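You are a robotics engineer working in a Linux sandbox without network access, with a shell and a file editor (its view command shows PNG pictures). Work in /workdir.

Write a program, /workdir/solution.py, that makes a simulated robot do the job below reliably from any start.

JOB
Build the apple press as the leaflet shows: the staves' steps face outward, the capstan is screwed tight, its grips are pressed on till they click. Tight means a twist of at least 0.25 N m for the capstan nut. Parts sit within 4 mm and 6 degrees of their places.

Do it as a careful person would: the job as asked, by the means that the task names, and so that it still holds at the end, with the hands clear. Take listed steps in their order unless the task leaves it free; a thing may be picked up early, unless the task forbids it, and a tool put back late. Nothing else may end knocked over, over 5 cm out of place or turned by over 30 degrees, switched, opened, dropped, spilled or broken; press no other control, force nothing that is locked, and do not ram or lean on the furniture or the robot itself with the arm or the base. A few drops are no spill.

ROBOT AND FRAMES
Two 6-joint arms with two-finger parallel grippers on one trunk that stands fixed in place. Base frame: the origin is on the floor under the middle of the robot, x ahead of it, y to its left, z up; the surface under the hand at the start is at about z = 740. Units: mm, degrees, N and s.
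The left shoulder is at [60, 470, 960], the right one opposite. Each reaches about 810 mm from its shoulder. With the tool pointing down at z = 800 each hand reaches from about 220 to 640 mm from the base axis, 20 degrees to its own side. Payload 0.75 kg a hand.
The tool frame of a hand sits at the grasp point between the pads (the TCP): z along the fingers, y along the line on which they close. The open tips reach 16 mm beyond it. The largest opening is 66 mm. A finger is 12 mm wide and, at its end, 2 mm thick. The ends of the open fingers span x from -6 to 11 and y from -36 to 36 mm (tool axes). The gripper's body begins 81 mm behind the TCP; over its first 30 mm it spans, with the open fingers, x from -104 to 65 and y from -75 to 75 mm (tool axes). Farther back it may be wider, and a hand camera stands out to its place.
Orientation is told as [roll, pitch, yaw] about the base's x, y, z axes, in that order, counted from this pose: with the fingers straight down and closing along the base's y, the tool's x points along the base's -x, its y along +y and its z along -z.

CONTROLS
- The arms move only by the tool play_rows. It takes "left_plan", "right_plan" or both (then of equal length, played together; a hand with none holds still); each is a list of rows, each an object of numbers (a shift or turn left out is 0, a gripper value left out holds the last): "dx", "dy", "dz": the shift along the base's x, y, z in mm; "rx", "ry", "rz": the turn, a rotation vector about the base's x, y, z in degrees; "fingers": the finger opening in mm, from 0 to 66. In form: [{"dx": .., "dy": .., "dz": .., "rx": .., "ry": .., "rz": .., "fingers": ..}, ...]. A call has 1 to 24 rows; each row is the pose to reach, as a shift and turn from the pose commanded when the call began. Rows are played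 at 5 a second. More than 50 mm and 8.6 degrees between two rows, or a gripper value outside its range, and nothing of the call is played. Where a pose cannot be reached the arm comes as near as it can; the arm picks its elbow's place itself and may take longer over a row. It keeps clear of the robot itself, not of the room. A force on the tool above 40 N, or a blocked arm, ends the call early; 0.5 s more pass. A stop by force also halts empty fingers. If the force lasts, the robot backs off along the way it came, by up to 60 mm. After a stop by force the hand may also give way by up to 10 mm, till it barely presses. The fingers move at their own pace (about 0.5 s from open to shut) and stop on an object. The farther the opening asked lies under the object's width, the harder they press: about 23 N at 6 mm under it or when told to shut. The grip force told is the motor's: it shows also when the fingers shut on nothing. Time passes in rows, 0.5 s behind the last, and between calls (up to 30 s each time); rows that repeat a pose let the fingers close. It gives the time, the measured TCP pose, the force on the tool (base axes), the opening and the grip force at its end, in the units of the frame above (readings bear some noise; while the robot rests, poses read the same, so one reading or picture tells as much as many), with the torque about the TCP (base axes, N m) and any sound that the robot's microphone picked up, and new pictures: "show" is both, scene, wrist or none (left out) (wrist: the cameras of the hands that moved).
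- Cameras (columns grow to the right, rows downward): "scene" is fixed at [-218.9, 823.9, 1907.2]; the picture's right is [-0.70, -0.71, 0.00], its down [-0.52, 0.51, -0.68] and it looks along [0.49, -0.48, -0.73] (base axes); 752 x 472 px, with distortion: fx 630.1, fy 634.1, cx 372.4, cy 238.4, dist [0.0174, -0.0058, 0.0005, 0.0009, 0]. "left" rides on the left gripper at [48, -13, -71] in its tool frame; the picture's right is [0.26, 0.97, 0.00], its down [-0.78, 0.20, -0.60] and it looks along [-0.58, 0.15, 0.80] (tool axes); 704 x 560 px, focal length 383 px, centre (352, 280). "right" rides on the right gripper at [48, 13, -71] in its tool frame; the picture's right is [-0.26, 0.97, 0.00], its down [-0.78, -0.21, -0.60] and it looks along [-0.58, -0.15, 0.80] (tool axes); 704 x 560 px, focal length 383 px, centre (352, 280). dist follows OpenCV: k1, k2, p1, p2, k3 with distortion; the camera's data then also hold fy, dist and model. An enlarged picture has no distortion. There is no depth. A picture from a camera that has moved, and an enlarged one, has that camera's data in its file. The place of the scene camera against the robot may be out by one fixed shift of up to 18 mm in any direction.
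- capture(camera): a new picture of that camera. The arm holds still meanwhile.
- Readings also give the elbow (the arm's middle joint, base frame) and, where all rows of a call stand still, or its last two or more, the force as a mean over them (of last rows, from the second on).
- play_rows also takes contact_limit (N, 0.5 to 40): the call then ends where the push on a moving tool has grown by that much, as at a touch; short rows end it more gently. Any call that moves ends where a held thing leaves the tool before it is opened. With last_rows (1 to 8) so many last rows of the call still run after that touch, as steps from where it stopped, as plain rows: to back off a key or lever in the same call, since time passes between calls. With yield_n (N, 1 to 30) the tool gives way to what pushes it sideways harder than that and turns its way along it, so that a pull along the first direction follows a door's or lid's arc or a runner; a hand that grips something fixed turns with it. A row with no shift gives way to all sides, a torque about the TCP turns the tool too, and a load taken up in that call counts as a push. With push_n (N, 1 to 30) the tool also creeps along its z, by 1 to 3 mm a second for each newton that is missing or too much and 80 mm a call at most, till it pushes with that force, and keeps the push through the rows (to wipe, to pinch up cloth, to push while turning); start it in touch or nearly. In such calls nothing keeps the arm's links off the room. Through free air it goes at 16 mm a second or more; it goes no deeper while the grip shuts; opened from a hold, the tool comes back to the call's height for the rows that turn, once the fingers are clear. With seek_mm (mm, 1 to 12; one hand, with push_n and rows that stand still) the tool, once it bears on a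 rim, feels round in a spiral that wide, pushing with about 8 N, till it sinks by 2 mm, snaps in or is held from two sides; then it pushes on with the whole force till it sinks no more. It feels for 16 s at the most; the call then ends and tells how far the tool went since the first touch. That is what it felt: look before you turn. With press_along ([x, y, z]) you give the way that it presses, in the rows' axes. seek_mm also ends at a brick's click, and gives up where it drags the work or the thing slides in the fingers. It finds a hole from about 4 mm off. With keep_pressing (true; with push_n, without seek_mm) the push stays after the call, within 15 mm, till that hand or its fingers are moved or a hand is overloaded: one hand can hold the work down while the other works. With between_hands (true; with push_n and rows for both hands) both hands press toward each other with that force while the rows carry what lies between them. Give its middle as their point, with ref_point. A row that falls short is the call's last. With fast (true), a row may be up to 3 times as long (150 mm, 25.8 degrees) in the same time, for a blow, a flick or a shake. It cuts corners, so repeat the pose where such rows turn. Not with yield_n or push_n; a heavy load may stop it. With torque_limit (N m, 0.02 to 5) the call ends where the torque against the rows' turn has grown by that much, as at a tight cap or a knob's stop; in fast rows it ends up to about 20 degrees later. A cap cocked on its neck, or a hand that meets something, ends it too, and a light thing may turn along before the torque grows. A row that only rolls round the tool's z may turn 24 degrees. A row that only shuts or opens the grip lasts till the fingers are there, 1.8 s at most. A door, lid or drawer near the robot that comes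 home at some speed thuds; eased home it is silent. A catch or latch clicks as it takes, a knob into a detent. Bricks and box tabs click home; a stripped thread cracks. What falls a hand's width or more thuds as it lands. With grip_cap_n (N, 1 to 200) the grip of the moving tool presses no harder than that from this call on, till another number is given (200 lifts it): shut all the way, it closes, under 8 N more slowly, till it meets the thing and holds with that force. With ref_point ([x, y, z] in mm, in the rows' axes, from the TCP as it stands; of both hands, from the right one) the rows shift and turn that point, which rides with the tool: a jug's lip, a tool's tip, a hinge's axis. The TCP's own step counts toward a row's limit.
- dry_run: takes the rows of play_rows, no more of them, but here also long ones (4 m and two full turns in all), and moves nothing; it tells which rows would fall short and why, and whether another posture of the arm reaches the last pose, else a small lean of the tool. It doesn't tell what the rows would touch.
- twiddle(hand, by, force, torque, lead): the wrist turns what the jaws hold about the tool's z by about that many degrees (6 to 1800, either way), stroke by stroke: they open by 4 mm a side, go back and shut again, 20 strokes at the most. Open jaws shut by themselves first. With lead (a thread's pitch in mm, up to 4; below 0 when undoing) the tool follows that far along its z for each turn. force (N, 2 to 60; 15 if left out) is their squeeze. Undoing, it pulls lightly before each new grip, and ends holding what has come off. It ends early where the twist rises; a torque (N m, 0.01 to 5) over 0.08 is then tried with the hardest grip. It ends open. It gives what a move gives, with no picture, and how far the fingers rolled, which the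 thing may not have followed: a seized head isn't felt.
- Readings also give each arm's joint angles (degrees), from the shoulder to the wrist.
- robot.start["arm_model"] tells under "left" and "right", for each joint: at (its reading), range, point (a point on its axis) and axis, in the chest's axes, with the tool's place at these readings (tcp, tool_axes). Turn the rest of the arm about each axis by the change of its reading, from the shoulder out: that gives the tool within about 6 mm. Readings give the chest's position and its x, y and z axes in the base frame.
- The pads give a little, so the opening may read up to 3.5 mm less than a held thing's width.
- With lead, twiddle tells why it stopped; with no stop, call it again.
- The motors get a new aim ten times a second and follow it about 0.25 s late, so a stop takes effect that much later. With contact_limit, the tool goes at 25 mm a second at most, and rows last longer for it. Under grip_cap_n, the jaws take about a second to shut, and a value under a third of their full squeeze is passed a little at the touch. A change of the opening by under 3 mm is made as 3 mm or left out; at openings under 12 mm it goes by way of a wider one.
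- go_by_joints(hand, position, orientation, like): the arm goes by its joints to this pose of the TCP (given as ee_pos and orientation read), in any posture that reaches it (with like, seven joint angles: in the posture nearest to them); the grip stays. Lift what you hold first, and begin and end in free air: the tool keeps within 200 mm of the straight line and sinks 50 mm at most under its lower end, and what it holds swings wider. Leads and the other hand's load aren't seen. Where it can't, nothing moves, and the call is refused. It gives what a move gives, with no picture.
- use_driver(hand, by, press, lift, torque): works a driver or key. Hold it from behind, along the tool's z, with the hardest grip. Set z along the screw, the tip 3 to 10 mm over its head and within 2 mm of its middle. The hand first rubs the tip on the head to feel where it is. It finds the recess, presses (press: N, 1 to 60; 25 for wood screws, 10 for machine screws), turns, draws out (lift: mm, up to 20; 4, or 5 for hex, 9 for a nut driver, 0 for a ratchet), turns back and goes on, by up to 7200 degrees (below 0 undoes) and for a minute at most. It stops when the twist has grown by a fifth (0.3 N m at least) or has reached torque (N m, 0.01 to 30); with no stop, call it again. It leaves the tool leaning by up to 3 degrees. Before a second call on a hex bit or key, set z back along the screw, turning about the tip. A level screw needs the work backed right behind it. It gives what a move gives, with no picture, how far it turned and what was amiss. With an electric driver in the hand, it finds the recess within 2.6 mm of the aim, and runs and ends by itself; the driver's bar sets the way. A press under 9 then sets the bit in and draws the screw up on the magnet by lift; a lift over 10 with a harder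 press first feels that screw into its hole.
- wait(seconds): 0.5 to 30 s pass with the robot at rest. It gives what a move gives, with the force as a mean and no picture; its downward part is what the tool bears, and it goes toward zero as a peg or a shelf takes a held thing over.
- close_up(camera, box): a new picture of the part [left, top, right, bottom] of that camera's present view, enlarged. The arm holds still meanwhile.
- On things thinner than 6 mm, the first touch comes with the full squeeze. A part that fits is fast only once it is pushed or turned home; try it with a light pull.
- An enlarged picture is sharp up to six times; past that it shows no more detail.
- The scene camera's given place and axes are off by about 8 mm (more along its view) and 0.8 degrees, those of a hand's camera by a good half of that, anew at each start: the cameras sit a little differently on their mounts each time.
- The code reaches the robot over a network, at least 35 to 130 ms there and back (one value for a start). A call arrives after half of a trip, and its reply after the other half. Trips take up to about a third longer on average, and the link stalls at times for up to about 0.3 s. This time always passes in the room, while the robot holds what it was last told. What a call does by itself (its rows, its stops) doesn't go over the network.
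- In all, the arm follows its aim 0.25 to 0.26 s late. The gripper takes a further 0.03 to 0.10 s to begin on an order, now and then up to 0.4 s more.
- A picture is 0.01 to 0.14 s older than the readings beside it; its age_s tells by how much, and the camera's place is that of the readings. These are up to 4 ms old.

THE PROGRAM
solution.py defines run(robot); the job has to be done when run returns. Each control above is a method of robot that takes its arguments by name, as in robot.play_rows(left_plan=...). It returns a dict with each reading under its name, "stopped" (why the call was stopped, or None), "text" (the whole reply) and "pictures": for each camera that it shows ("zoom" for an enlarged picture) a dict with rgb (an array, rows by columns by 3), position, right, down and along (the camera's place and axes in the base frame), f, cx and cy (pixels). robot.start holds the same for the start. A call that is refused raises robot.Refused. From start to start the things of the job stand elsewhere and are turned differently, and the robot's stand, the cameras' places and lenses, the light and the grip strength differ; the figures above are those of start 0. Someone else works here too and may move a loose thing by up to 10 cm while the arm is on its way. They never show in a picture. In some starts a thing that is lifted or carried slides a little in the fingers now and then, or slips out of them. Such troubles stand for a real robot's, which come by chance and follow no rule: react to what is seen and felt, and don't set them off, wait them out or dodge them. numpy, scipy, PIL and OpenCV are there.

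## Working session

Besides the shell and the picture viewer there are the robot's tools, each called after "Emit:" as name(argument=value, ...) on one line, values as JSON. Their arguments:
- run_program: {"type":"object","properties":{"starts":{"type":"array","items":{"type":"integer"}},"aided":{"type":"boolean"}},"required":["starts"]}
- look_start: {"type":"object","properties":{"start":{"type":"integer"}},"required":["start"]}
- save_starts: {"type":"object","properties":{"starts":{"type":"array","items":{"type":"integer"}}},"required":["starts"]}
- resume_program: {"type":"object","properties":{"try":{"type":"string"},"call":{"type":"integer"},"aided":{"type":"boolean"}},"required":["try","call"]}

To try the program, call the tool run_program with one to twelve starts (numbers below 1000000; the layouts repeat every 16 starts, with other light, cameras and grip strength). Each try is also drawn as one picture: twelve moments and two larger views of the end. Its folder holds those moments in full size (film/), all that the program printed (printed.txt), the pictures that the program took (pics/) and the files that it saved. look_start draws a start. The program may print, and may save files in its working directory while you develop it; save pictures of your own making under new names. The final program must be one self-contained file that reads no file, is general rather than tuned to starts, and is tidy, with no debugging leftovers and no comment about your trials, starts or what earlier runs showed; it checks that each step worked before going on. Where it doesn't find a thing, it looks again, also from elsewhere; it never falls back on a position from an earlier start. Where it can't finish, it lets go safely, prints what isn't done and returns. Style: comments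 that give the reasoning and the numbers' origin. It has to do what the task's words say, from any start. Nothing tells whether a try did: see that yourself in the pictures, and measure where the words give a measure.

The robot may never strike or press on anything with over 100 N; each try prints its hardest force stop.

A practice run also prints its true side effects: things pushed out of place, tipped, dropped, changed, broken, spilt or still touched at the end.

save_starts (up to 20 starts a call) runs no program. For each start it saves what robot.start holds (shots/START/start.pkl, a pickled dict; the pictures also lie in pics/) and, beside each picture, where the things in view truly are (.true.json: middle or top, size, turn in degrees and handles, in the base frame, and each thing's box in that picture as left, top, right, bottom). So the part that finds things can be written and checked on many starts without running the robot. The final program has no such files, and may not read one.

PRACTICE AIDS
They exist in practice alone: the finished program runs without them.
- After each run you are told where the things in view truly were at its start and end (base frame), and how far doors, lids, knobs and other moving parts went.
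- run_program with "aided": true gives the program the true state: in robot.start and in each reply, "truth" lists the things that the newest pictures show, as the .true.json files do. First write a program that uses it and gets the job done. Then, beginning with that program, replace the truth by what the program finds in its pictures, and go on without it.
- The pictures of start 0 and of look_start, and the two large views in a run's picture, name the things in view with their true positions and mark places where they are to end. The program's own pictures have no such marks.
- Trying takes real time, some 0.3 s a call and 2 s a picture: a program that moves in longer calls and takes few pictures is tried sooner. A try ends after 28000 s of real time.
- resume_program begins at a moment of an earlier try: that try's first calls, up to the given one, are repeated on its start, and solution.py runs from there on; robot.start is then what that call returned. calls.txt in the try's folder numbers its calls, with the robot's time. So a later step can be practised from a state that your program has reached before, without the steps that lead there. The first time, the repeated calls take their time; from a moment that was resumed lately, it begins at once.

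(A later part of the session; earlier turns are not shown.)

Emit:
run_program(starts=[16,17,18,19,20,21,22,23], aided=true)

```text
start 16: the program ran to its end; ended at 203 s after 65 calls; force stops 0; side effects: none; picture: runs/036_start16/film.png
truly, at the start (base frame, mm): strainer plate middle [299.0, 220.0, 747.0], turned 135.0 degrees; pressing board middle [392.0, -161.0, 754.0], turned -76.0 degrees; spacer block middle [560.0, -266.0, 753.0], turned 31.0 degrees; thrust collar middle [512.0, -105.0, 744.0], turned 137.0 degrees; stave middle [296.0, 440.0, 798.0], turned -90.0 degrees; stave middle [296.0, 360.0, 798.0], turned -90.0 degrees; stave middle [342.0, 440.0, 798.0], turned -90.0 degrees; stave middle [342.0, 360.0, 798.0], turned -90.0 degrees; stave middle [388.0, 440.0, 798.0], turned -90.0 degrees; stave middle [388.0, 360.0, 798.0], turned -90.0 degrees; stave middle [434.0, 440.0, 798.0], turned -90.0 degrees; stave middle [434.0, 360.0, 798.0], turned -90.0 degrees; basket hoop middle [533.0, 467.0, 748.0], turned -173.0 degrees; capstan nut middle [591.0, 20.0, 757.0], turned -89.0 degrees; capstan grip middle [379.0, -309.0, 753.0], turned 144.0 degrees; capstan grip middle [457.0, -21.0, 753.0], turned 179.0 degrees
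truly, at the end (base frame, mm): strainer plate middle [299.0, 220.0, 747.0], turned 135.0 degrees; pressing board middle [392.0, -161.0, 754.0], turned -76.0 degrees; spacer block middle [560.0, -266.0, 753.0], turned 31.0 degrees; stave middle [296.0, 440.0, 798.0], turned -90.0 degrees; stave middle [296.0, 360.0, 798.0], turned -90.0 degrees; stave middle [342.0, 440.0, 798.0], turned -90.0 degrees; stave middle [342.0, 360.0, 798.0], turned -90.0 degrees; stave middle [388.0, 440.0, 798.0], turned -90.0 degrees; stave middle [388.0, 360.0, 798.0], turned -90.0 degrees; stave middle [434.0, 440.0, 798.0], turned -90.0 degrees; stave middle [434.0, 360.0, 798.0], turned -90.0 degrees; basket hoop middle [533.0, 467.0, 748.0], turned -173.0 degrees; capstan nut middle [591.0, 20.0, 757.0], turned -89.0 degrees; capstan grip middle [379.0, -309.0, 753.0], turned 144.0 degrees
]), ('strainer plate', [295.0, 218.0, 737.0]), ('basket hoop', [531.0, 463.0, 736.0]), ('capstan nut', [584.0, 15.0, 739.0]), ('spacer block', [554.0, -269.0, 739.0]), ('spacer block', [309.0, 19.0, 739.0]), ('thrust collar', [507.0, -109.0, 739.0]), ('capstan grip', [358.0, -300.0, 751.0]), ('capstan grip', [432.0, -24.0, 751.0])] missing {}
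checkpoint 62 
== #62 t=178 cpu=19 put the strainer plate on the spindle
Giving up: dev stop. Not done: put the strainer plate on the spindle; put the pressing board on the spindle; put the spacer block on the spindle; put the spacer block on the spindle; put the thrust collar on the spindle; stand stave 1 in a slot; stand stave 2 in a slot; stand stave 3 in a slot; stand stave 4 in a slot; stand stave 5 in a slot; stand stave 6 in a slot; stand stave 7 in a slot; stand stave 8 in a slot; put the hoop on the staves; put the capstan nut on; screw the capstan nut tight; press grip 1 on; press grip 2 on; try the nut again
                                                                                                                                                                                                                                                                                                                                                                                                                                                                                                                                                                                                                                                                                                                                                                                                                                                                                                                                                                                                                                                                                                                                                                                                                                                                                                                                                                                                                                                                                                                                                            
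END done 1 calls 65 cpu 19

start 17: the program ran to its end; ended at 215 s after 70 calls; force stops 0; side effects: none; picture: runs/036_start17/film.png
truly, at the start (base frame, mm): strainer plate middle [353.0, -217.0, 747.0], turned -139.0 degrees; pressing board middle [347.0, -362.0, 754.0], turned -173.0 degrees; spacer block middle [305.0, 79.0, 753.0], turned -66.0 degrees; spacer block middle [489.0, -124.0, 753.0], turned 9.0 degrees; thrust collar middle [634.0, -80.0, 744.0], turned -45.0 degrees; stave middle [296.0, 340.0, 798.0], turned -90.0 degrees; stave middle [296.0, 260.0, 798.0], turned -90.0 degrees; stave middle [342.0, 340.0, 798.0], turned -90.0 degrees; stave middle [342.0, 260.0, 798.0], turned -90.0 degrees; stave middle [388.0, 340.0, 798.0], turned -90.0 degrees; stave middle [388.0, 260.0, 798.0], turned -90.0 degrees; stave middle [434.0, 340.0, 798.0], turned -90.0 degrees; stave middle [434.0, 260.0, 798.0], turned -90.0 degrees; basket hoop middle [591.0, 371.0, 748.0], turned 53.0 degrees; capstan nut middle [590.0, -417.0, 757.0], turned -87.0 degrees; capstan grip middle [553.0, -298.0, 753.0], turned 17.0 degrees
truly, at the end (base frame, mm): strainer plate middle [353.0, -217.0, 747.0], turned -139.0 degrees; pressing board middle [347.0, -362.0, 754.0], turned -173.0 degrees; spacer block middle [305.0, 79.0, 753.0], turned -66.0 degrees; spacer block middle [489.0, -124.0, 753.0], turned 9.0 degrees; thrust collar middle [634.0, -80.0, 744.0], turned -45.0 degrees; stave middle [296.0, 340.0, 798.0], turned -90.0 degrees; stave middle [296.0, 260.0, 798.0], turned -90.0 degrees; stave middle [342.0, 340.0, 798.0], turned -90.0 degrees; stave middle [342.0, 260.0, 798.0], turned -90.0 degrees; stave middle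 [388.0, 340.0, 798.0], turned -90.0 degrees; stave middle [388.0, 260.0, 798.0], turned -90.0 degrees; stave middle [434.0, 340.0, 798.0], turned -90.0 degrees; stave middle [434.0, 260.0, 798.0], turned -90.0 degrees; basket hoop middle [591.0, 371.0, 748.0], turned 53.0 degrees; capstan nut middle [590.0, -417.0, 757.0], turned -87.0 degrees; capstan grip middle [553.0, -298.0, 753.0], turned 17.0 degrees
 ('strainer plate', [357.0, -214.0, 738.0]), ('basket hoop', [588.0, 377.0, 739.0]), ('capstan nut', [593.0, -412.0, 740.0]), ('spacer block', [491.0, -119.0, 741.0]), ('spacer block', [306.0, 83.0, 739.0]), ('thrust collar', [636.0, -74.0, 740.0]), ('capstan grip', [576.0, -287.0, 752.0]), ('capstan grip', [639.0, -167.0, 752.0])] missing {}
checkpoint 68 
== #68 t=192 cpu=20 put the strainer plate on the spindle
Giving up: dev stop. Not done: put the strainer plate on the spindle; put the pressing board on the spindle; put the spacer block on the spindle; put the spacer block on the spindle; put the thrust collar on the spindle; stand stave 1 in a slot; stand stave 2 in a slot; stand stave 3 in a slot; stand stave 4 in a slot; stand stave 5 in a slot; stand stave 6 in a slot; stand stave 7 in a slot; stand stave 8 in a slot; put the hoop on the staves; put the capstan nut on; screw the capstan nut tight; press grip 1 on; press grip 2 on; try the nut again
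                                                                                                                                                                                                                                                                                                                                                                                                                                                                                                                                                                                                                                                                                                                                                                                                                                                                                                                                                                                                                                                                                                                                                                                                                                                                                                                                                                                                                                                                                                                                                            
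END done 1 calls 70 cpu 20

start 18: the program ran to its end; ended at 203 s after 65 calls; force stops 0; side effects: none; picture: runs/036_start18/film.png
truly, at the start (base frame, mm): strainer plate middle [327.0, 128.0, 747.0], turned -10.0 degrees; pressing board middle [323.0, -232.0, 754.0], turned 100.0 degrees; spacer block middle [320.0, -95.0, 753.0], turned -161.0 degrees; spacer block middle [449.0, -189.0, 753.0], turned 59.0 degrees; thrust collar middle [421.0, -99.0, 744.0], turned 17.0 degrees; stave middle [296.0, 340.0, 798.0], turned -90.0 degrees; stave middle [296.0, 260.0, 798.0], turned -90.0 degrees; stave middle [342.0, 340.0, 798.0], turned -90.0 degrees; stave middle [342.0, 260.0, 798.0], turned -90.0 degrees; stave middle [388.0, 340.0, 798.0], turned -90.0 degrees; stave middle [388.0, 260.0, 798.0], turned -90.0 degrees; stave middle [434.0, 340.0, 798.0], turned -90.0 degrees; stave middle [434.0, 260.0, 798.0], turned -90.0 degrees; basket hoop middle [588.0, 376.0, 748.0], turned 15.0 degrees; capstan nut middle [577.0, -205.0, 757.0], turned -75.0 degrees; capstan grip middle [319.0, -333.0, 753.0], turned 12.0 degrees
truly, at the end (base frame, mm): strainer plate middle [327.0, 128.0, 747.0], turned -10.0 degrees; pressing board middle [323.0, -232.0, 754.0], turned 100.0 degrees; stave middle [296.0, 340.0, 798.0], turned -90.0 degrees; stave middle [296.0, 260.0, 798.0], turned -90.0 degrees; stave middle [342.0, 340.0, 798.0], turned -90.0 degrees; stave middle [342.0, 260.0, 798.0], turned -90.0 degrees; stave middle [388.0, 340.0, 798.0], turned -90.0 degrees; stave middle [388.0, 260.0, 798.0], turned -90.0 degrees; stave middle [434.0, 340.0, 798.0], turned -90.0 degrees; stave middle [434.0, 260.0, 798.0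], turned -90.0 degrees; basket hoop middle [588.0, 376.0, 748.0], turned 15.0 degrees; capstan nut middle [577.0, -205.0, 757.0], turned -75.0 degrees; capstan grip middle [319.0, -333.0, 753.0], turned 12.0 degrees; capstan grip middle [662.0, -115.0, 753.0], turned -29.0 degrees
('strainer plate', [332.0, 126.0, 737.0]), ('basket hoop', [591.0, 373.0, 741.0]), ('capstan nut', [580.0, -210.0, 741.0]), ('spacer block', [323.0, -99.0, 741.0]), ('spacer block', [451.0, -193.0, 741.0]), ('thrust collar', [424.0, -103.0, 741.0]), ('capstan grip', [682.0, -130.0, 753.0]), ('capstan grip', [304.0, -338.0, 753.0])] missing {}
checkpoint 64 
== #64 t=187 cpu=19 put the strainer plate on the spindle
Giving up: dev stop. Not done: put the strainer plate on the spindle; put the pressing board on the spindle; put the spacer block on the spindle; put the spacer block on the spindle; put the thrust collar on the spindle; stand stave 1 in a slot; stand stave 2 in a slot; stand stave 3 in a slot; stand stave 4 in a slot; stand stave 5 in a slot; stand stave 6 in a slot; stand stave 7 in a slot; stand stave 8 in a slot; put the hoop on the staves; put the capstan nut on; screw the capstan nut tight; press grip 1 on; press grip 2 on; try the nut again
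                                                                                                                                                                                                                                                                                                                                                                                                                                                                                                                                                                                                                                                                                                                                                                                                                                                                                                                                                                                                                                                                                                                                                                                                                                                                                                                                                                                                                                                                                                                                                            
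END done 1 calls 65 cpu 19

start 19: the program ran to its end; ended at 188 s after 64 calls; force stops 0; side effects: none; picture: runs/036_start19/film.png
truly, at the start (base frame, mm): strainer plate middle [347.0, -44.0, 747.0], turned -94.0 degrees; pressing board middle [507.0, -55.0, 754.0], turned 114.0 degrees; spacer block middle [304.0, 179.0, 753.0], turned -30.0 degrees; spacer block middle [542.0, -262.0, 753.0], turned 38.0 degrees; thrust collar middle [362.0, 58.0, 744.0], turned 89.0 degrees; stave middle [296.0, 440.0, 798.0], turned -90.0 degrees; stave middle [296.0, 360.0, 798.0], turned -90.0 degrees; stave middle [342.0, 440.0, 798.0], turned -90.0 degrees; stave middle [342.0, 360.0, 798.0], turned -90.0 degrees; stave middle [388.0, 440.0, 798.0], turned -90.0 degrees; stave middle [388.0, 360.0, 798.0], turned -90.0 degrees; stave middle [434.0, 440.0, 798.0], turned -90.0 degrees; stave middle [434.0, 360.0, 798.0], turned -90.0 degrees; basket hoop middle [564.0, 417.0, 748.0], turned 41.0 degrees; capstan nut middle [346.0, -256.0, 757.0], turned -95.0 degrees; capstan grip middle [469.0, -173.0, 753.0], turned 153.0 degrees
truly, at the end (base frame, mm): strainer plate middle [347.0, -44.0, 747.0], turned -94.0 degrees; pressing board middle [507.0, -55.0, 754.0], turned 114.0 degrees; spacer block middle [304.0, 179.0, 753.0], turned -30.0 degrees; spacer block middle [542.0, -262.0, 753.0], turned 38.0 degrees; thrust collar middle [362.0, 58.0, 744.0], turned 89.0 degrees; stave middle [296.0, 440.0, 798.0], turned -90.0 degrees; stave middle [296.0, 360.0, 798.0], turned -90.0 degrees; stave middle [342.0, 440.0, 798.0], turned -90.0 degrees; stave middle [342.0, 360.0, 798.0], turned -90.0 degrees; stave middle [388.0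, 440.0, 798.0], turned -90.0 degrees; stave middle [388.0, 360.0, 798.0], turned -90.0 degrees; stave middle [434.0, 440.0, 798.0], turned -90.0 degrees; stave middle [434.0, 360.0, 798.0], turned -90.0 degrees; basket hoop middle [564.0, 417.0, 748.0], turned 41.0 degrees; capstan nut middle [346.0, -256.0, 757.0], turned -95.0 degrees; capstan grip middle [469.0, -173.0, 753.0], turned 153.0 degrees
, ('strainer plate', [349.0, -44.0, 740.0]), ('basket hoop', [564.0, 417.0, 741.0]), ('capstan nut', [347.0, -255.0, 742.0]), ('spacer block', [307.0, 179.0, 741.0]), ('spacer block', [543.0, -262.0, 742.0]), ('thrust collar', [364.0, 58.0, 741.0]), ('capstan grip', [454.0, -164.0, 753.0]), ('capstan grip', [290.0, -150.0, 753.0])] missing {}
checkpoint 63 
== #63 t=172 cpu=19 put the strainer plate on the spindle
Giving up: dev stop. Not done: put the strainer plate on the spindle; put the pressing board on the spindle; put the spacer block on the spindle; put the spacer block on the spindle; put the thrust collar on the spindle; stand stave 1 in a slot; stand stave 2 in a slot; stand stave 3 in a slot; stand stave 4 in a slot; stand stave 5 in a slot; stand stave 6 in a slot; stand stave 7 in a slot; stand stave 8 in a slot; put the hoop on the staves; put the capstan nut on; screw the capstan nut tight; press grip 1 on; press grip 2 on; try the nut again
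                                                                                                                                                                                                                                                                                                                                                                                                                                                                                                                                                                                                                                                                                                                                                                                                                                                                                                                                                                                                                                                                                                                                                                                                                                                                                                                                                                                                                                                                                                                                                            
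END done 1 calls 64 cpu 19

start 20: the program ran to its end; ended at 225 s after 69 calls; force stops 0; side effects: none; picture: runs/036_start20/film.png
truly, at the start (base frame, mm): strainer plate middle [297.0, -37.0, 747.0], turned 29.0 degrees; pressing board middle [360.0, -203.0, 754.0], turned 147.0 degrees; spacer block middle [708.0, -304.0, 753.0], turned 87.0 degrees; spacer block middle [541.0, -349.0, 753.0], turned -33.0 degrees; thrust collar middle [453.0, -92.0, 744.0], turned 161.0 degrees; stave middle [296.0, 340.0, 798.0], turned -90.0 degrees; stave middle [296.0, 260.0, 798.0], turned -90.0 degrees; stave middle [342.0, 340.0, 798.0], turned -90.0 degrees; stave middle [342.0, 260.0, 798.0], turned -90.0 degrees; stave middle [388.0, 340.0, 798.0], turned -90.0 degrees; stave middle [388.0, 260.0, 798.0], turned -90.0 degrees; stave middle [434.0, 340.0, 798.0], turned -90.0 degrees; stave middle [434.0, 260.0, 798.0], turned -90.0 degrees; basket hoop middle [561.0, 288.0, 748.0], turned 38.0 degrees; capstan nut middle [591.0, -86.0, 757.0], turned 157.0 degrees; capstan grip middle [416.0, -429.0, 753.0], turned 59.0 degrees
truly, at the end (base frame, mm): strainer plate middle [297.0, -37.0, 747.0], turned 29.0 degrees; pressing board middle [360.0, -203.0, 754.0], turned 147.0 degrees; spacer block middle [708.0, -304.0, 753.0], turned 87.0 degrees; spacer block middle [541.0, -349.0, 753.0], turned -33.0 degrees; thrust collar middle [453.0, -92.0, 744.0], turned 161.0 degrees; stave middle [296.0, 340.0, 798.0], turned -90.0 degrees; stave middle [296.0, 260.0, 798.0], turned -90.0 degrees; stave middle [342.0, 340.0, 798.0], turned -90.0 degrees; stave middle [342.0, 260.0, 798.0], turned -90.0 degrees; stave middle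 [388.0, 340.0, 798.0], turned -90.0 degrees; stave middle [388.0, 260.0, 798.0], turned -90.0 degrees; stave middle [434.0, 340.0, 798.0], turned -90.0 degrees; stave middle [434.0, 260.0, 798.0], turned -90.0 degrees; basket hoop middle [561.0, 288.0, 748.0], turned 38.0 degrees; capstan nut middle [591.0, -86.0, 757.0], turned 157.0 degrees; capstan grip middle [416.0, -429.0, 753.0], turned 59.0 degrees
 [362.0, -203.0, 740.0]), ('strainer plate', [300.0, -39.0, 736.0]), ('basket hoop', [568.0, 288.0, 740.0]), ('capstan nut', [594.0, -88.0, 740.0]), ('spacer block', [544.0, -350.0, 741.0]), ('thrust collar', [455.0, -92.0, 741.0]), ('capstan grip', [429.0, -411.0, 753.0]), ('capstan grip', [480.0, -407.0, 753.0])] missing {'spacer block': 1}
checkpoint 67 
== #67 t=203 cpu=20 put the strainer plate on the spindle
Giving up: dev stop. Not done: put the strainer plate on the spindle; put the pressing board on the spindle; put the spacer block on the spindle; put the spacer block on the spindle; put the thrust collar on the spindle; stand stave 1 in a slot; stand stave 2 in a slot; stand stave 3 in a slot; stand stave 4 in a slot; stand stave 5 in a slot; stand stave 6 in a slot; stand stave 7 in a slot; stand stave 8 in a slot; put the hoop on the staves; put the capstan nut on; screw the capstan nut tight; press grip 1 on; press grip 2 on; try the nut again
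                                                                                                                                                                                                                                                                                                                                                                                                                                                                                                                                                                                                                                                                                                                                                                                                                                                                                                                                                                                                                                                                                                                                                                                                                                                                                                                                                                                                                                                                                                                                                            
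END done 1 calls 69 cpu 20

start 21: the program ran to its end; ended at 223 s after 70 calls; force stops 0; side effects: none; picture: runs/036_start21/film.png
truly, at the start (base frame, mm): strainer plate middle [387.0, -92.0, 747.0], turned -38.0 degrees; pressing board middle [434.0, -498.0, 754.0], turned 104.0 degrees; spacer block middle [606.0, -115.0, 753.0], turned -42.0 degrees; spacer block middle [359.0, -337.0, 753.0], turned -129.0 degrees; thrust collar middle [569.0, -496.0, 744.0], turned -15.0 degrees; stave middle [346.0, 290.0, 798.0], turned -90.0 degrees; stave middle [346.0, 210.0, 798.0], turned -90.0 degrees; stave middle [392.0, 290.0, 798.0], turned -90.0 degrees; stave middle [392.0, 210.0, 798.0], turned -90.0 degrees; stave middle [438.0, 290.0, 798.0], turned -90.0 degrees; stave middle [438.0, 210.0, 798.0], turned -90.0 degrees; stave middle [484.0, 290.0, 798.0], turned -90.0 degrees; stave middle [484.0, 210.0, 798.0], turned -90.0 degrees; basket hoop middle [682.0, 227.0, 748.0], turned -17.0 degrees; capstan nut middle [560.0, -270.0, 757.0], turned 18.0 degrees; capstan grip middle [355.0, -218.0, 753.0], turned 46.0 degrees
truly, at the end (base frame, mm): strainer plate middle [387.0, -92.0, 747.0], turned -38.0 degrees; pressing board middle [434.0, -498.0, 754.0], turned 104.0 degrees; spacer block middle [606.0, -115.0, 753.0], turned -42.0 degrees; spacer block middle [359.0, -337.0, 753.0], turned -129.0 degrees; thrust collar middle [569.0, -496.0, 744.0], turned -15.0 degrees; stave middle [346.0, 290.0, 798.0], turned -90.0 degrees; stave middle [346.0, 210.0, 798.0], turned -90.0 degrees; stave middle [392.0, 290.0, 798.0], turned -90.0 degrees; stave middle [392.0, 210.0, 798.0], turned -90.0 degrees; stave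 middle [438.0, 290.0, 798.0], turned -90.0 degrees; stave middle [438.0, 210.0, 798.0], turned -90.0 degrees; stave middle [484.0, 290.0, 798.0], turned -90.0 degrees; stave middle [484.0, 210.0, 798.0], turned -90.0 degrees; basket hoop middle [682.0, 227.0, 748.0], turned -17.0 degrees; capstan nut middle [560.0, -270.0, 757.0], turned 18.0 degrees; capstan grip middle [355.0, -218.0, 753.0], turned 46.0 degrees
37.0, -495.0, 739.0]), ('strainer plate', [388.0, -90.0, 740.0]), ('capstan nut', [563.0, -267.0, 740.0]), ('spacer block', [362.0, -334.0, 739.0]), ('spacer block', [607.0, -111.0, 740.0]), ('thrust collar', [574.0, -493.0, 740.0]), ('capstan grip', [372.0, -201.0, 752.0]), ('capstan grip', [633.0, -442.0, 752.0])] missing {'basket hoop': 1}
checkpoint 68 
== #68 t=200 cpu=18 put the strainer plate on the spindle
Giving up: dev stop. Not done: put the strainer plate on the spindle; put the pressing board on the spindle; put the spacer block on the spindle; put the spacer block on the spindle; put the thrust collar on the spindle; stand stave 1 in a slot; stand stave 2 in a slot; stand stave 3 in a slot; stand stave 4 in a slot; stand stave 5 in a slot; stand stave 6 in a slot; stand stave 7 in a slot; stand stave 8 in a slot; put the hoop on the staves; put the capstan nut on; screw the capstan nut tight; press grip 1 on; press grip 2 on; try the nut again
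                                                                                                                                                                                                                                                                                                                                                                                                                                                                                                                                                                                                                                                                                                                                                                                                                                                                                                                                                                                                                                                                                                                                                                                                                                                                                                                                                                                                                                                                                                                                                            
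END done 1 calls 70 cpu 18

start 22: the program ran to its end; ended at 242 s after 74 calls; force stops 0; side effects: none; picture: runs/036_start22/film.png
truly, at the start (base frame, mm): strainer plate middle [341.0, -224.0, 747.0], turned 20.0 degrees; pressing board middle [488.0, -385.0, 754.0], turned 179.0 degrees; spacer block middle [494.0, -255.0, 753.0], turned -107.0 degrees; spacer block middle [356.0, -2.0, 753.0], turned -84.0 degrees; thrust collar middle [645.0, -301.0, 744.0], turned 62.0 degrees; stave middle [296.0, 240.0, 798.0], turned -90.0 degrees; stave middle [296.0, 160.0, 798.0], turned -90.0 degrees; stave middle [342.0, 240.0, 798.0], turned -90.0 degrees; stave middle [342.0, 160.0, 798.0], turned -90.0 degrees; stave middle [388.0, 240.0, 798.0], turned -90.0 degrees; stave middle [388.0, 160.0, 798.0], turned -90.0 degrees; stave middle [434.0, 240.0, 798.0], turned -90.0 degrees; stave middle [434.0, 160.0, 798.0], turned -90.0 degrees; basket hoop middle [543.0, 311.0, 748.0], turned 176.0 degrees; capstan nut middle [601.0, -168.0, 757.0], turned 62.0 degrees; capstan grip middle [721.0, -253.0, 753.0], turned 148.0 degrees
truly, at the end (base frame, mm): strainer plate middle [341.0, -224.0, 747.0], turned 20.0 degrees; pressing board middle [488.0, -385.0, 754.0], turned 179.0 degrees; spacer block middle [494.0, -255.0, 753.0], turned -107.0 degrees; spacer block middle [356.0, -2.0, 753.0], turned -84.0 degrees; thrust collar middle [645.0, -301.0, 744.0], turned 62.0 degrees; stave middle [296.0, 240.0, 798.0], turned -90.0 degrees; stave middle [296.0, 160.0, 798.0], turned -90.0 degrees; stave middle [342.0, 240.0, 798.0], turned -90.0 degrees; stave middle [342.0, 160.0, 798.0], turned -90.0 degrees; stave middle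 [388.0, 240.0, 798.0], turned -90.0 degrees; stave middle [388.0, 160.0, 798.0], turned -90.0 degrees; stave middle [434.0, 240.0, 798.0], turned -90.0 degrees; stave middle [434.0, 160.0, 798.0], turned -90.0 degrees; basket hoop middle [543.0, 311.0, 748.0], turned 176.0 degrees; capstan nut middle [601.0, -168.0, 757.0], turned 62.0 degrees; capstan grip middle [721.0, -253.0, 753.0], turned 148.0 degrees
[484.0, -387.0, 738.0]), ('strainer plate', [337.0, -222.0, 737.0]), ('basket hoop', [541.0, 310.0, 739.0]), ('capstan nut', [597.0, -170.0, 739.0]), ('spacer block', [490.0, -256.0, 739.0]), ('spacer block', [353.0, -2.0, 739.0]), ('thrust collar', [639.0, -303.0, 739.0]), ('capstan grip', [377.0, -335.0, 751.0])] missing {'capstan grip': 1}
checkpoint 73 
== #73 t=226 cpu=19 put the strainer plate on the spindle
Giving up: dev stop. Not done: put the strainer plate on the spindle; put the pressing board on the spindle; put the spacer block on the spindle; put the spacer block on the spindle; put the thrust collar on the spindle; stand stave 1 in a slot; stand stave 2 in a slot; stand stave 3 in a slot; stand stave 4 in a slot; stand stave 5 in a slot; stand stave 6 in a slot; stand stave 7 in a slot; stand stave 8 in a slot; put the hoop on the staves; put the capstan nut on; screw the capstan nut tight; press grip 1 on; press grip 2 on; try the nut again
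                                                                                                                                                                                                                                                                                                                                                                                                                                                                                                                                                                                                                                                                                                                                                                                                                                                                                                                                                                                                                                                                                                                                                                                                                                                                                                                                                                                                                                                                                                                                                            
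END done 1 calls 74 cpu 19

start 23: the program ran to its end; ended at 218 s after 70 calls; force stops 0; side effects: none; picture: runs/036_start23/film.png
truly, at the start (base frame, mm): strainer plate middle [341.0, 62.0, 747.0], turned -84.0 degrees; pressing board middle [354.0, -305.0, 754.0], turned -127.0 degrees; spacer block middle [301.0, 224.0, 753.0], turned 128.0 degrees; spacer block middle [637.0, -240.0, 753.0], turned -86.0 degrees; thrust collar middle [706.0, -302.0, 744.0], turned 23.0 degrees; stave middle [296.0, 440.0, 798.0], turned -90.0 degrees; stave middle [296.0, 360.0, 798.0], turned -90.0 degrees; stave middle [342.0, 440.0, 798.0], turned -90.0 degrees; stave middle [342.0, 360.0, 798.0], turned -90.0 degrees; stave middle [388.0, 440.0, 798.0], turned -90.0 degrees; stave middle [388.0, 360.0, 798.0], turned -90.0 degrees; stave middle [434.0, 440.0, 798.0], turned -90.0 degrees; stave middle [434.0, 360.0, 798.0], turned -90.0 degrees; basket hoop middle [569.0, 360.0, 748.0], turned 25.0 degrees; capstan nut middle [576.0, 19.0, 757.0], turned 141.0 degrees; capstan grip middle [612.0, -79.0, 753.0], turned 44.0 degrees
truly, at the end (base frame, mm): strainer plate middle [341.0, 62.0, 747.0], turned -84.0 degrees; pressing board middle [354.0, -305.0, 754.0], turned -127.0 degrees; spacer block middle [301.0, 224.0, 753.0], turned 128.0 degrees; spacer block middle [637.0, -240.0, 753.0], turned -86.0 degrees; thrust collar middle [706.0, -302.0, 744.0], turned 23.0 degrees; stave middle [296.0, 440.0, 798.0], turned -90.0 degrees; stave middle [296.0, 360.0, 798.0], turned -90.0 degrees; stave middle [342.0, 440.0, 798.0], turned -90.0 degrees; stave middle [342.0, 360.0, 798.0], turned -90.0 degrees; stave middle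 [388.0, 440.0, 798.0], turned -90.0 degrees; stave middle [388.0, 360.0, 798.0], turned -90.0 degrees; stave middle [434.0, 440.0, 798.0], turned -90.0 degrees; stave middle [434.0, 360.0, 798.0], turned -90.0 degrees; basket hoop middle [569.0, 360.0, 748.0], turned 25.0 degrees; capstan nut middle [576.0, 19.0, 757.0], turned 141.0 degrees; capstan grip middle [612.0, -79.0, 753.0], turned 44.0 degrees
rd', [354.0, -295.0, 744.0]), ('strainer plate', [339.0, 64.0, 736.0]), ('basket hoop', [565.0, 361.0, 739.0]), ('capstan nut', [574.0, 20.0, 740.0]), ('spacer block', [635.0, -240.0, 743.0]), ('spacer block', [298.0, 225.0, 741.0]), ('capstan grip', [625.0, -63.0, 752.0]), ('capstan grip', [296.0, -68.0, 752.0])] missing {'thrust collar': 1}
checkpoint 69 
== #69 t=201 cpu=20 put the strainer plate on the spindle
Giving up: dev stop. Not done: put the strainer plate on the spindle; put the pressing board on the spindle; put the spacer block on the spindle; put the spacer block on the spindle; put the thrust collar on the spindle; stand stave 1 in a slot; stand stave 2 in a slot; stand stave 3 in a slot; stand stave 4 in a slot; stand stave 5 in a slot; stand stave 6 in a slot; stand stave 7 in a slot; stand stave 8 in a slot; put the hoop on the staves; put the capstan nut on; screw the capstan nut tight; press grip 1 on; press grip 2 on; try the nut again
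                                                                                                                                                                                                                                                                                                                                                                                                                                                                                                                                                                                                                                                                                                                                                                                                                                                                                                                                                                                                                                                                                                                                                                                                                                                                                                                                                                                                                                                                                                                                                            
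END done 1 calls 70 cpu 20
```

```bash
cd /workdir; wc -l src/* dev/*.py; ls runs | tail -30
```

```text
   112 src/10_math.py
   113 src/20_mesh.py
    87 src/30_models.py
    90 src/35_kinds.py
   264 src/40_vision.py
    76 src/45_search.py
   133 src/50_kin.py
   227 src/55_arm.py
   146 src/60_space.py
   282 src/70_cell.py
   302 src/80_handling.py
   206 src/90_job.py
     9 dev/b1.py
    52 dev/b2.py
    56 dev/b3.py
     9 dev/b4.py
    37 dev/b5.py
    22 dev/body.py
     6 dev/build.py
    27 dev/c1.py
    18 dev/c2.py
    13 dev/c3.py
    39 dev/col0.py
    15 dev/d0.py
    13 dev/d1.py
    57 dev/e0.py
     7 dev/ed.py
    16 dev/f1.py
    23 dev/f2.py
    62 dev/hook.py
    15 dev/j0.py
     2 dev/j1.py
    69 dev/k0.py
    59 dev/lib.py
    25 dev/m1.py
    18 dev/m10.py
    26 dev/m11.py
    26 dev/m12.py
     7 dev/m13.py
    29 dev/m2.py
    14 dev/m3.py
    12 dev/m4.py
     8 dev/m5.py
    26 dev/m6.py
    33 dev/m7.py
    26 dev/m8.py
    25 dev/m9.py
    55 dev/meas.py
    13 dev/meas2.py
    27 dev/meas3.py
    19 dev/meas4.py
    10 dev/meas5.py
    14 dev/meas6.py
    14 dev/mont.py
    36 dev/ms.py
    12 dev/ms_grip.py
    10 dev/ms_nut.py
    16 dev/ms_nut2.py
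    20 dev/ms_nut3.py
    14 dev/n0.py
    23 dev/n1.py
    16 dev/o0.py
    13 dev/o1.py
    15 dev/p0.py
     6 dev/p1.py
     8 dev/q0.py
    24 dev/q1.py
    10 dev/q2.py
    10 dev/q3.py
     1 dev/r.py
    13 dev/r0.py
     6 dev/s0.py
    14 dev/t1.py
     9 dev/t2.py
    59 dev/trace.py
    12 dev/v0.py
    28 dev/v1.py
    11 dev/v2.py
    34 dev/x0.py
  3511 total
017_start0
018_start0
019_start0
020_start0
021_start0
022_start0
023_start0
024_start0
025_start0
026_start0
027_start0
028_start0
029_start0
030_start0
031_start0
032_start0
033_start0
034_start0
035_start1
035_start5
035_start8
035_start9
036_start16
036_start17
036_start18
036_start19
036_start20
036_start21
036_start22
036_start23
```

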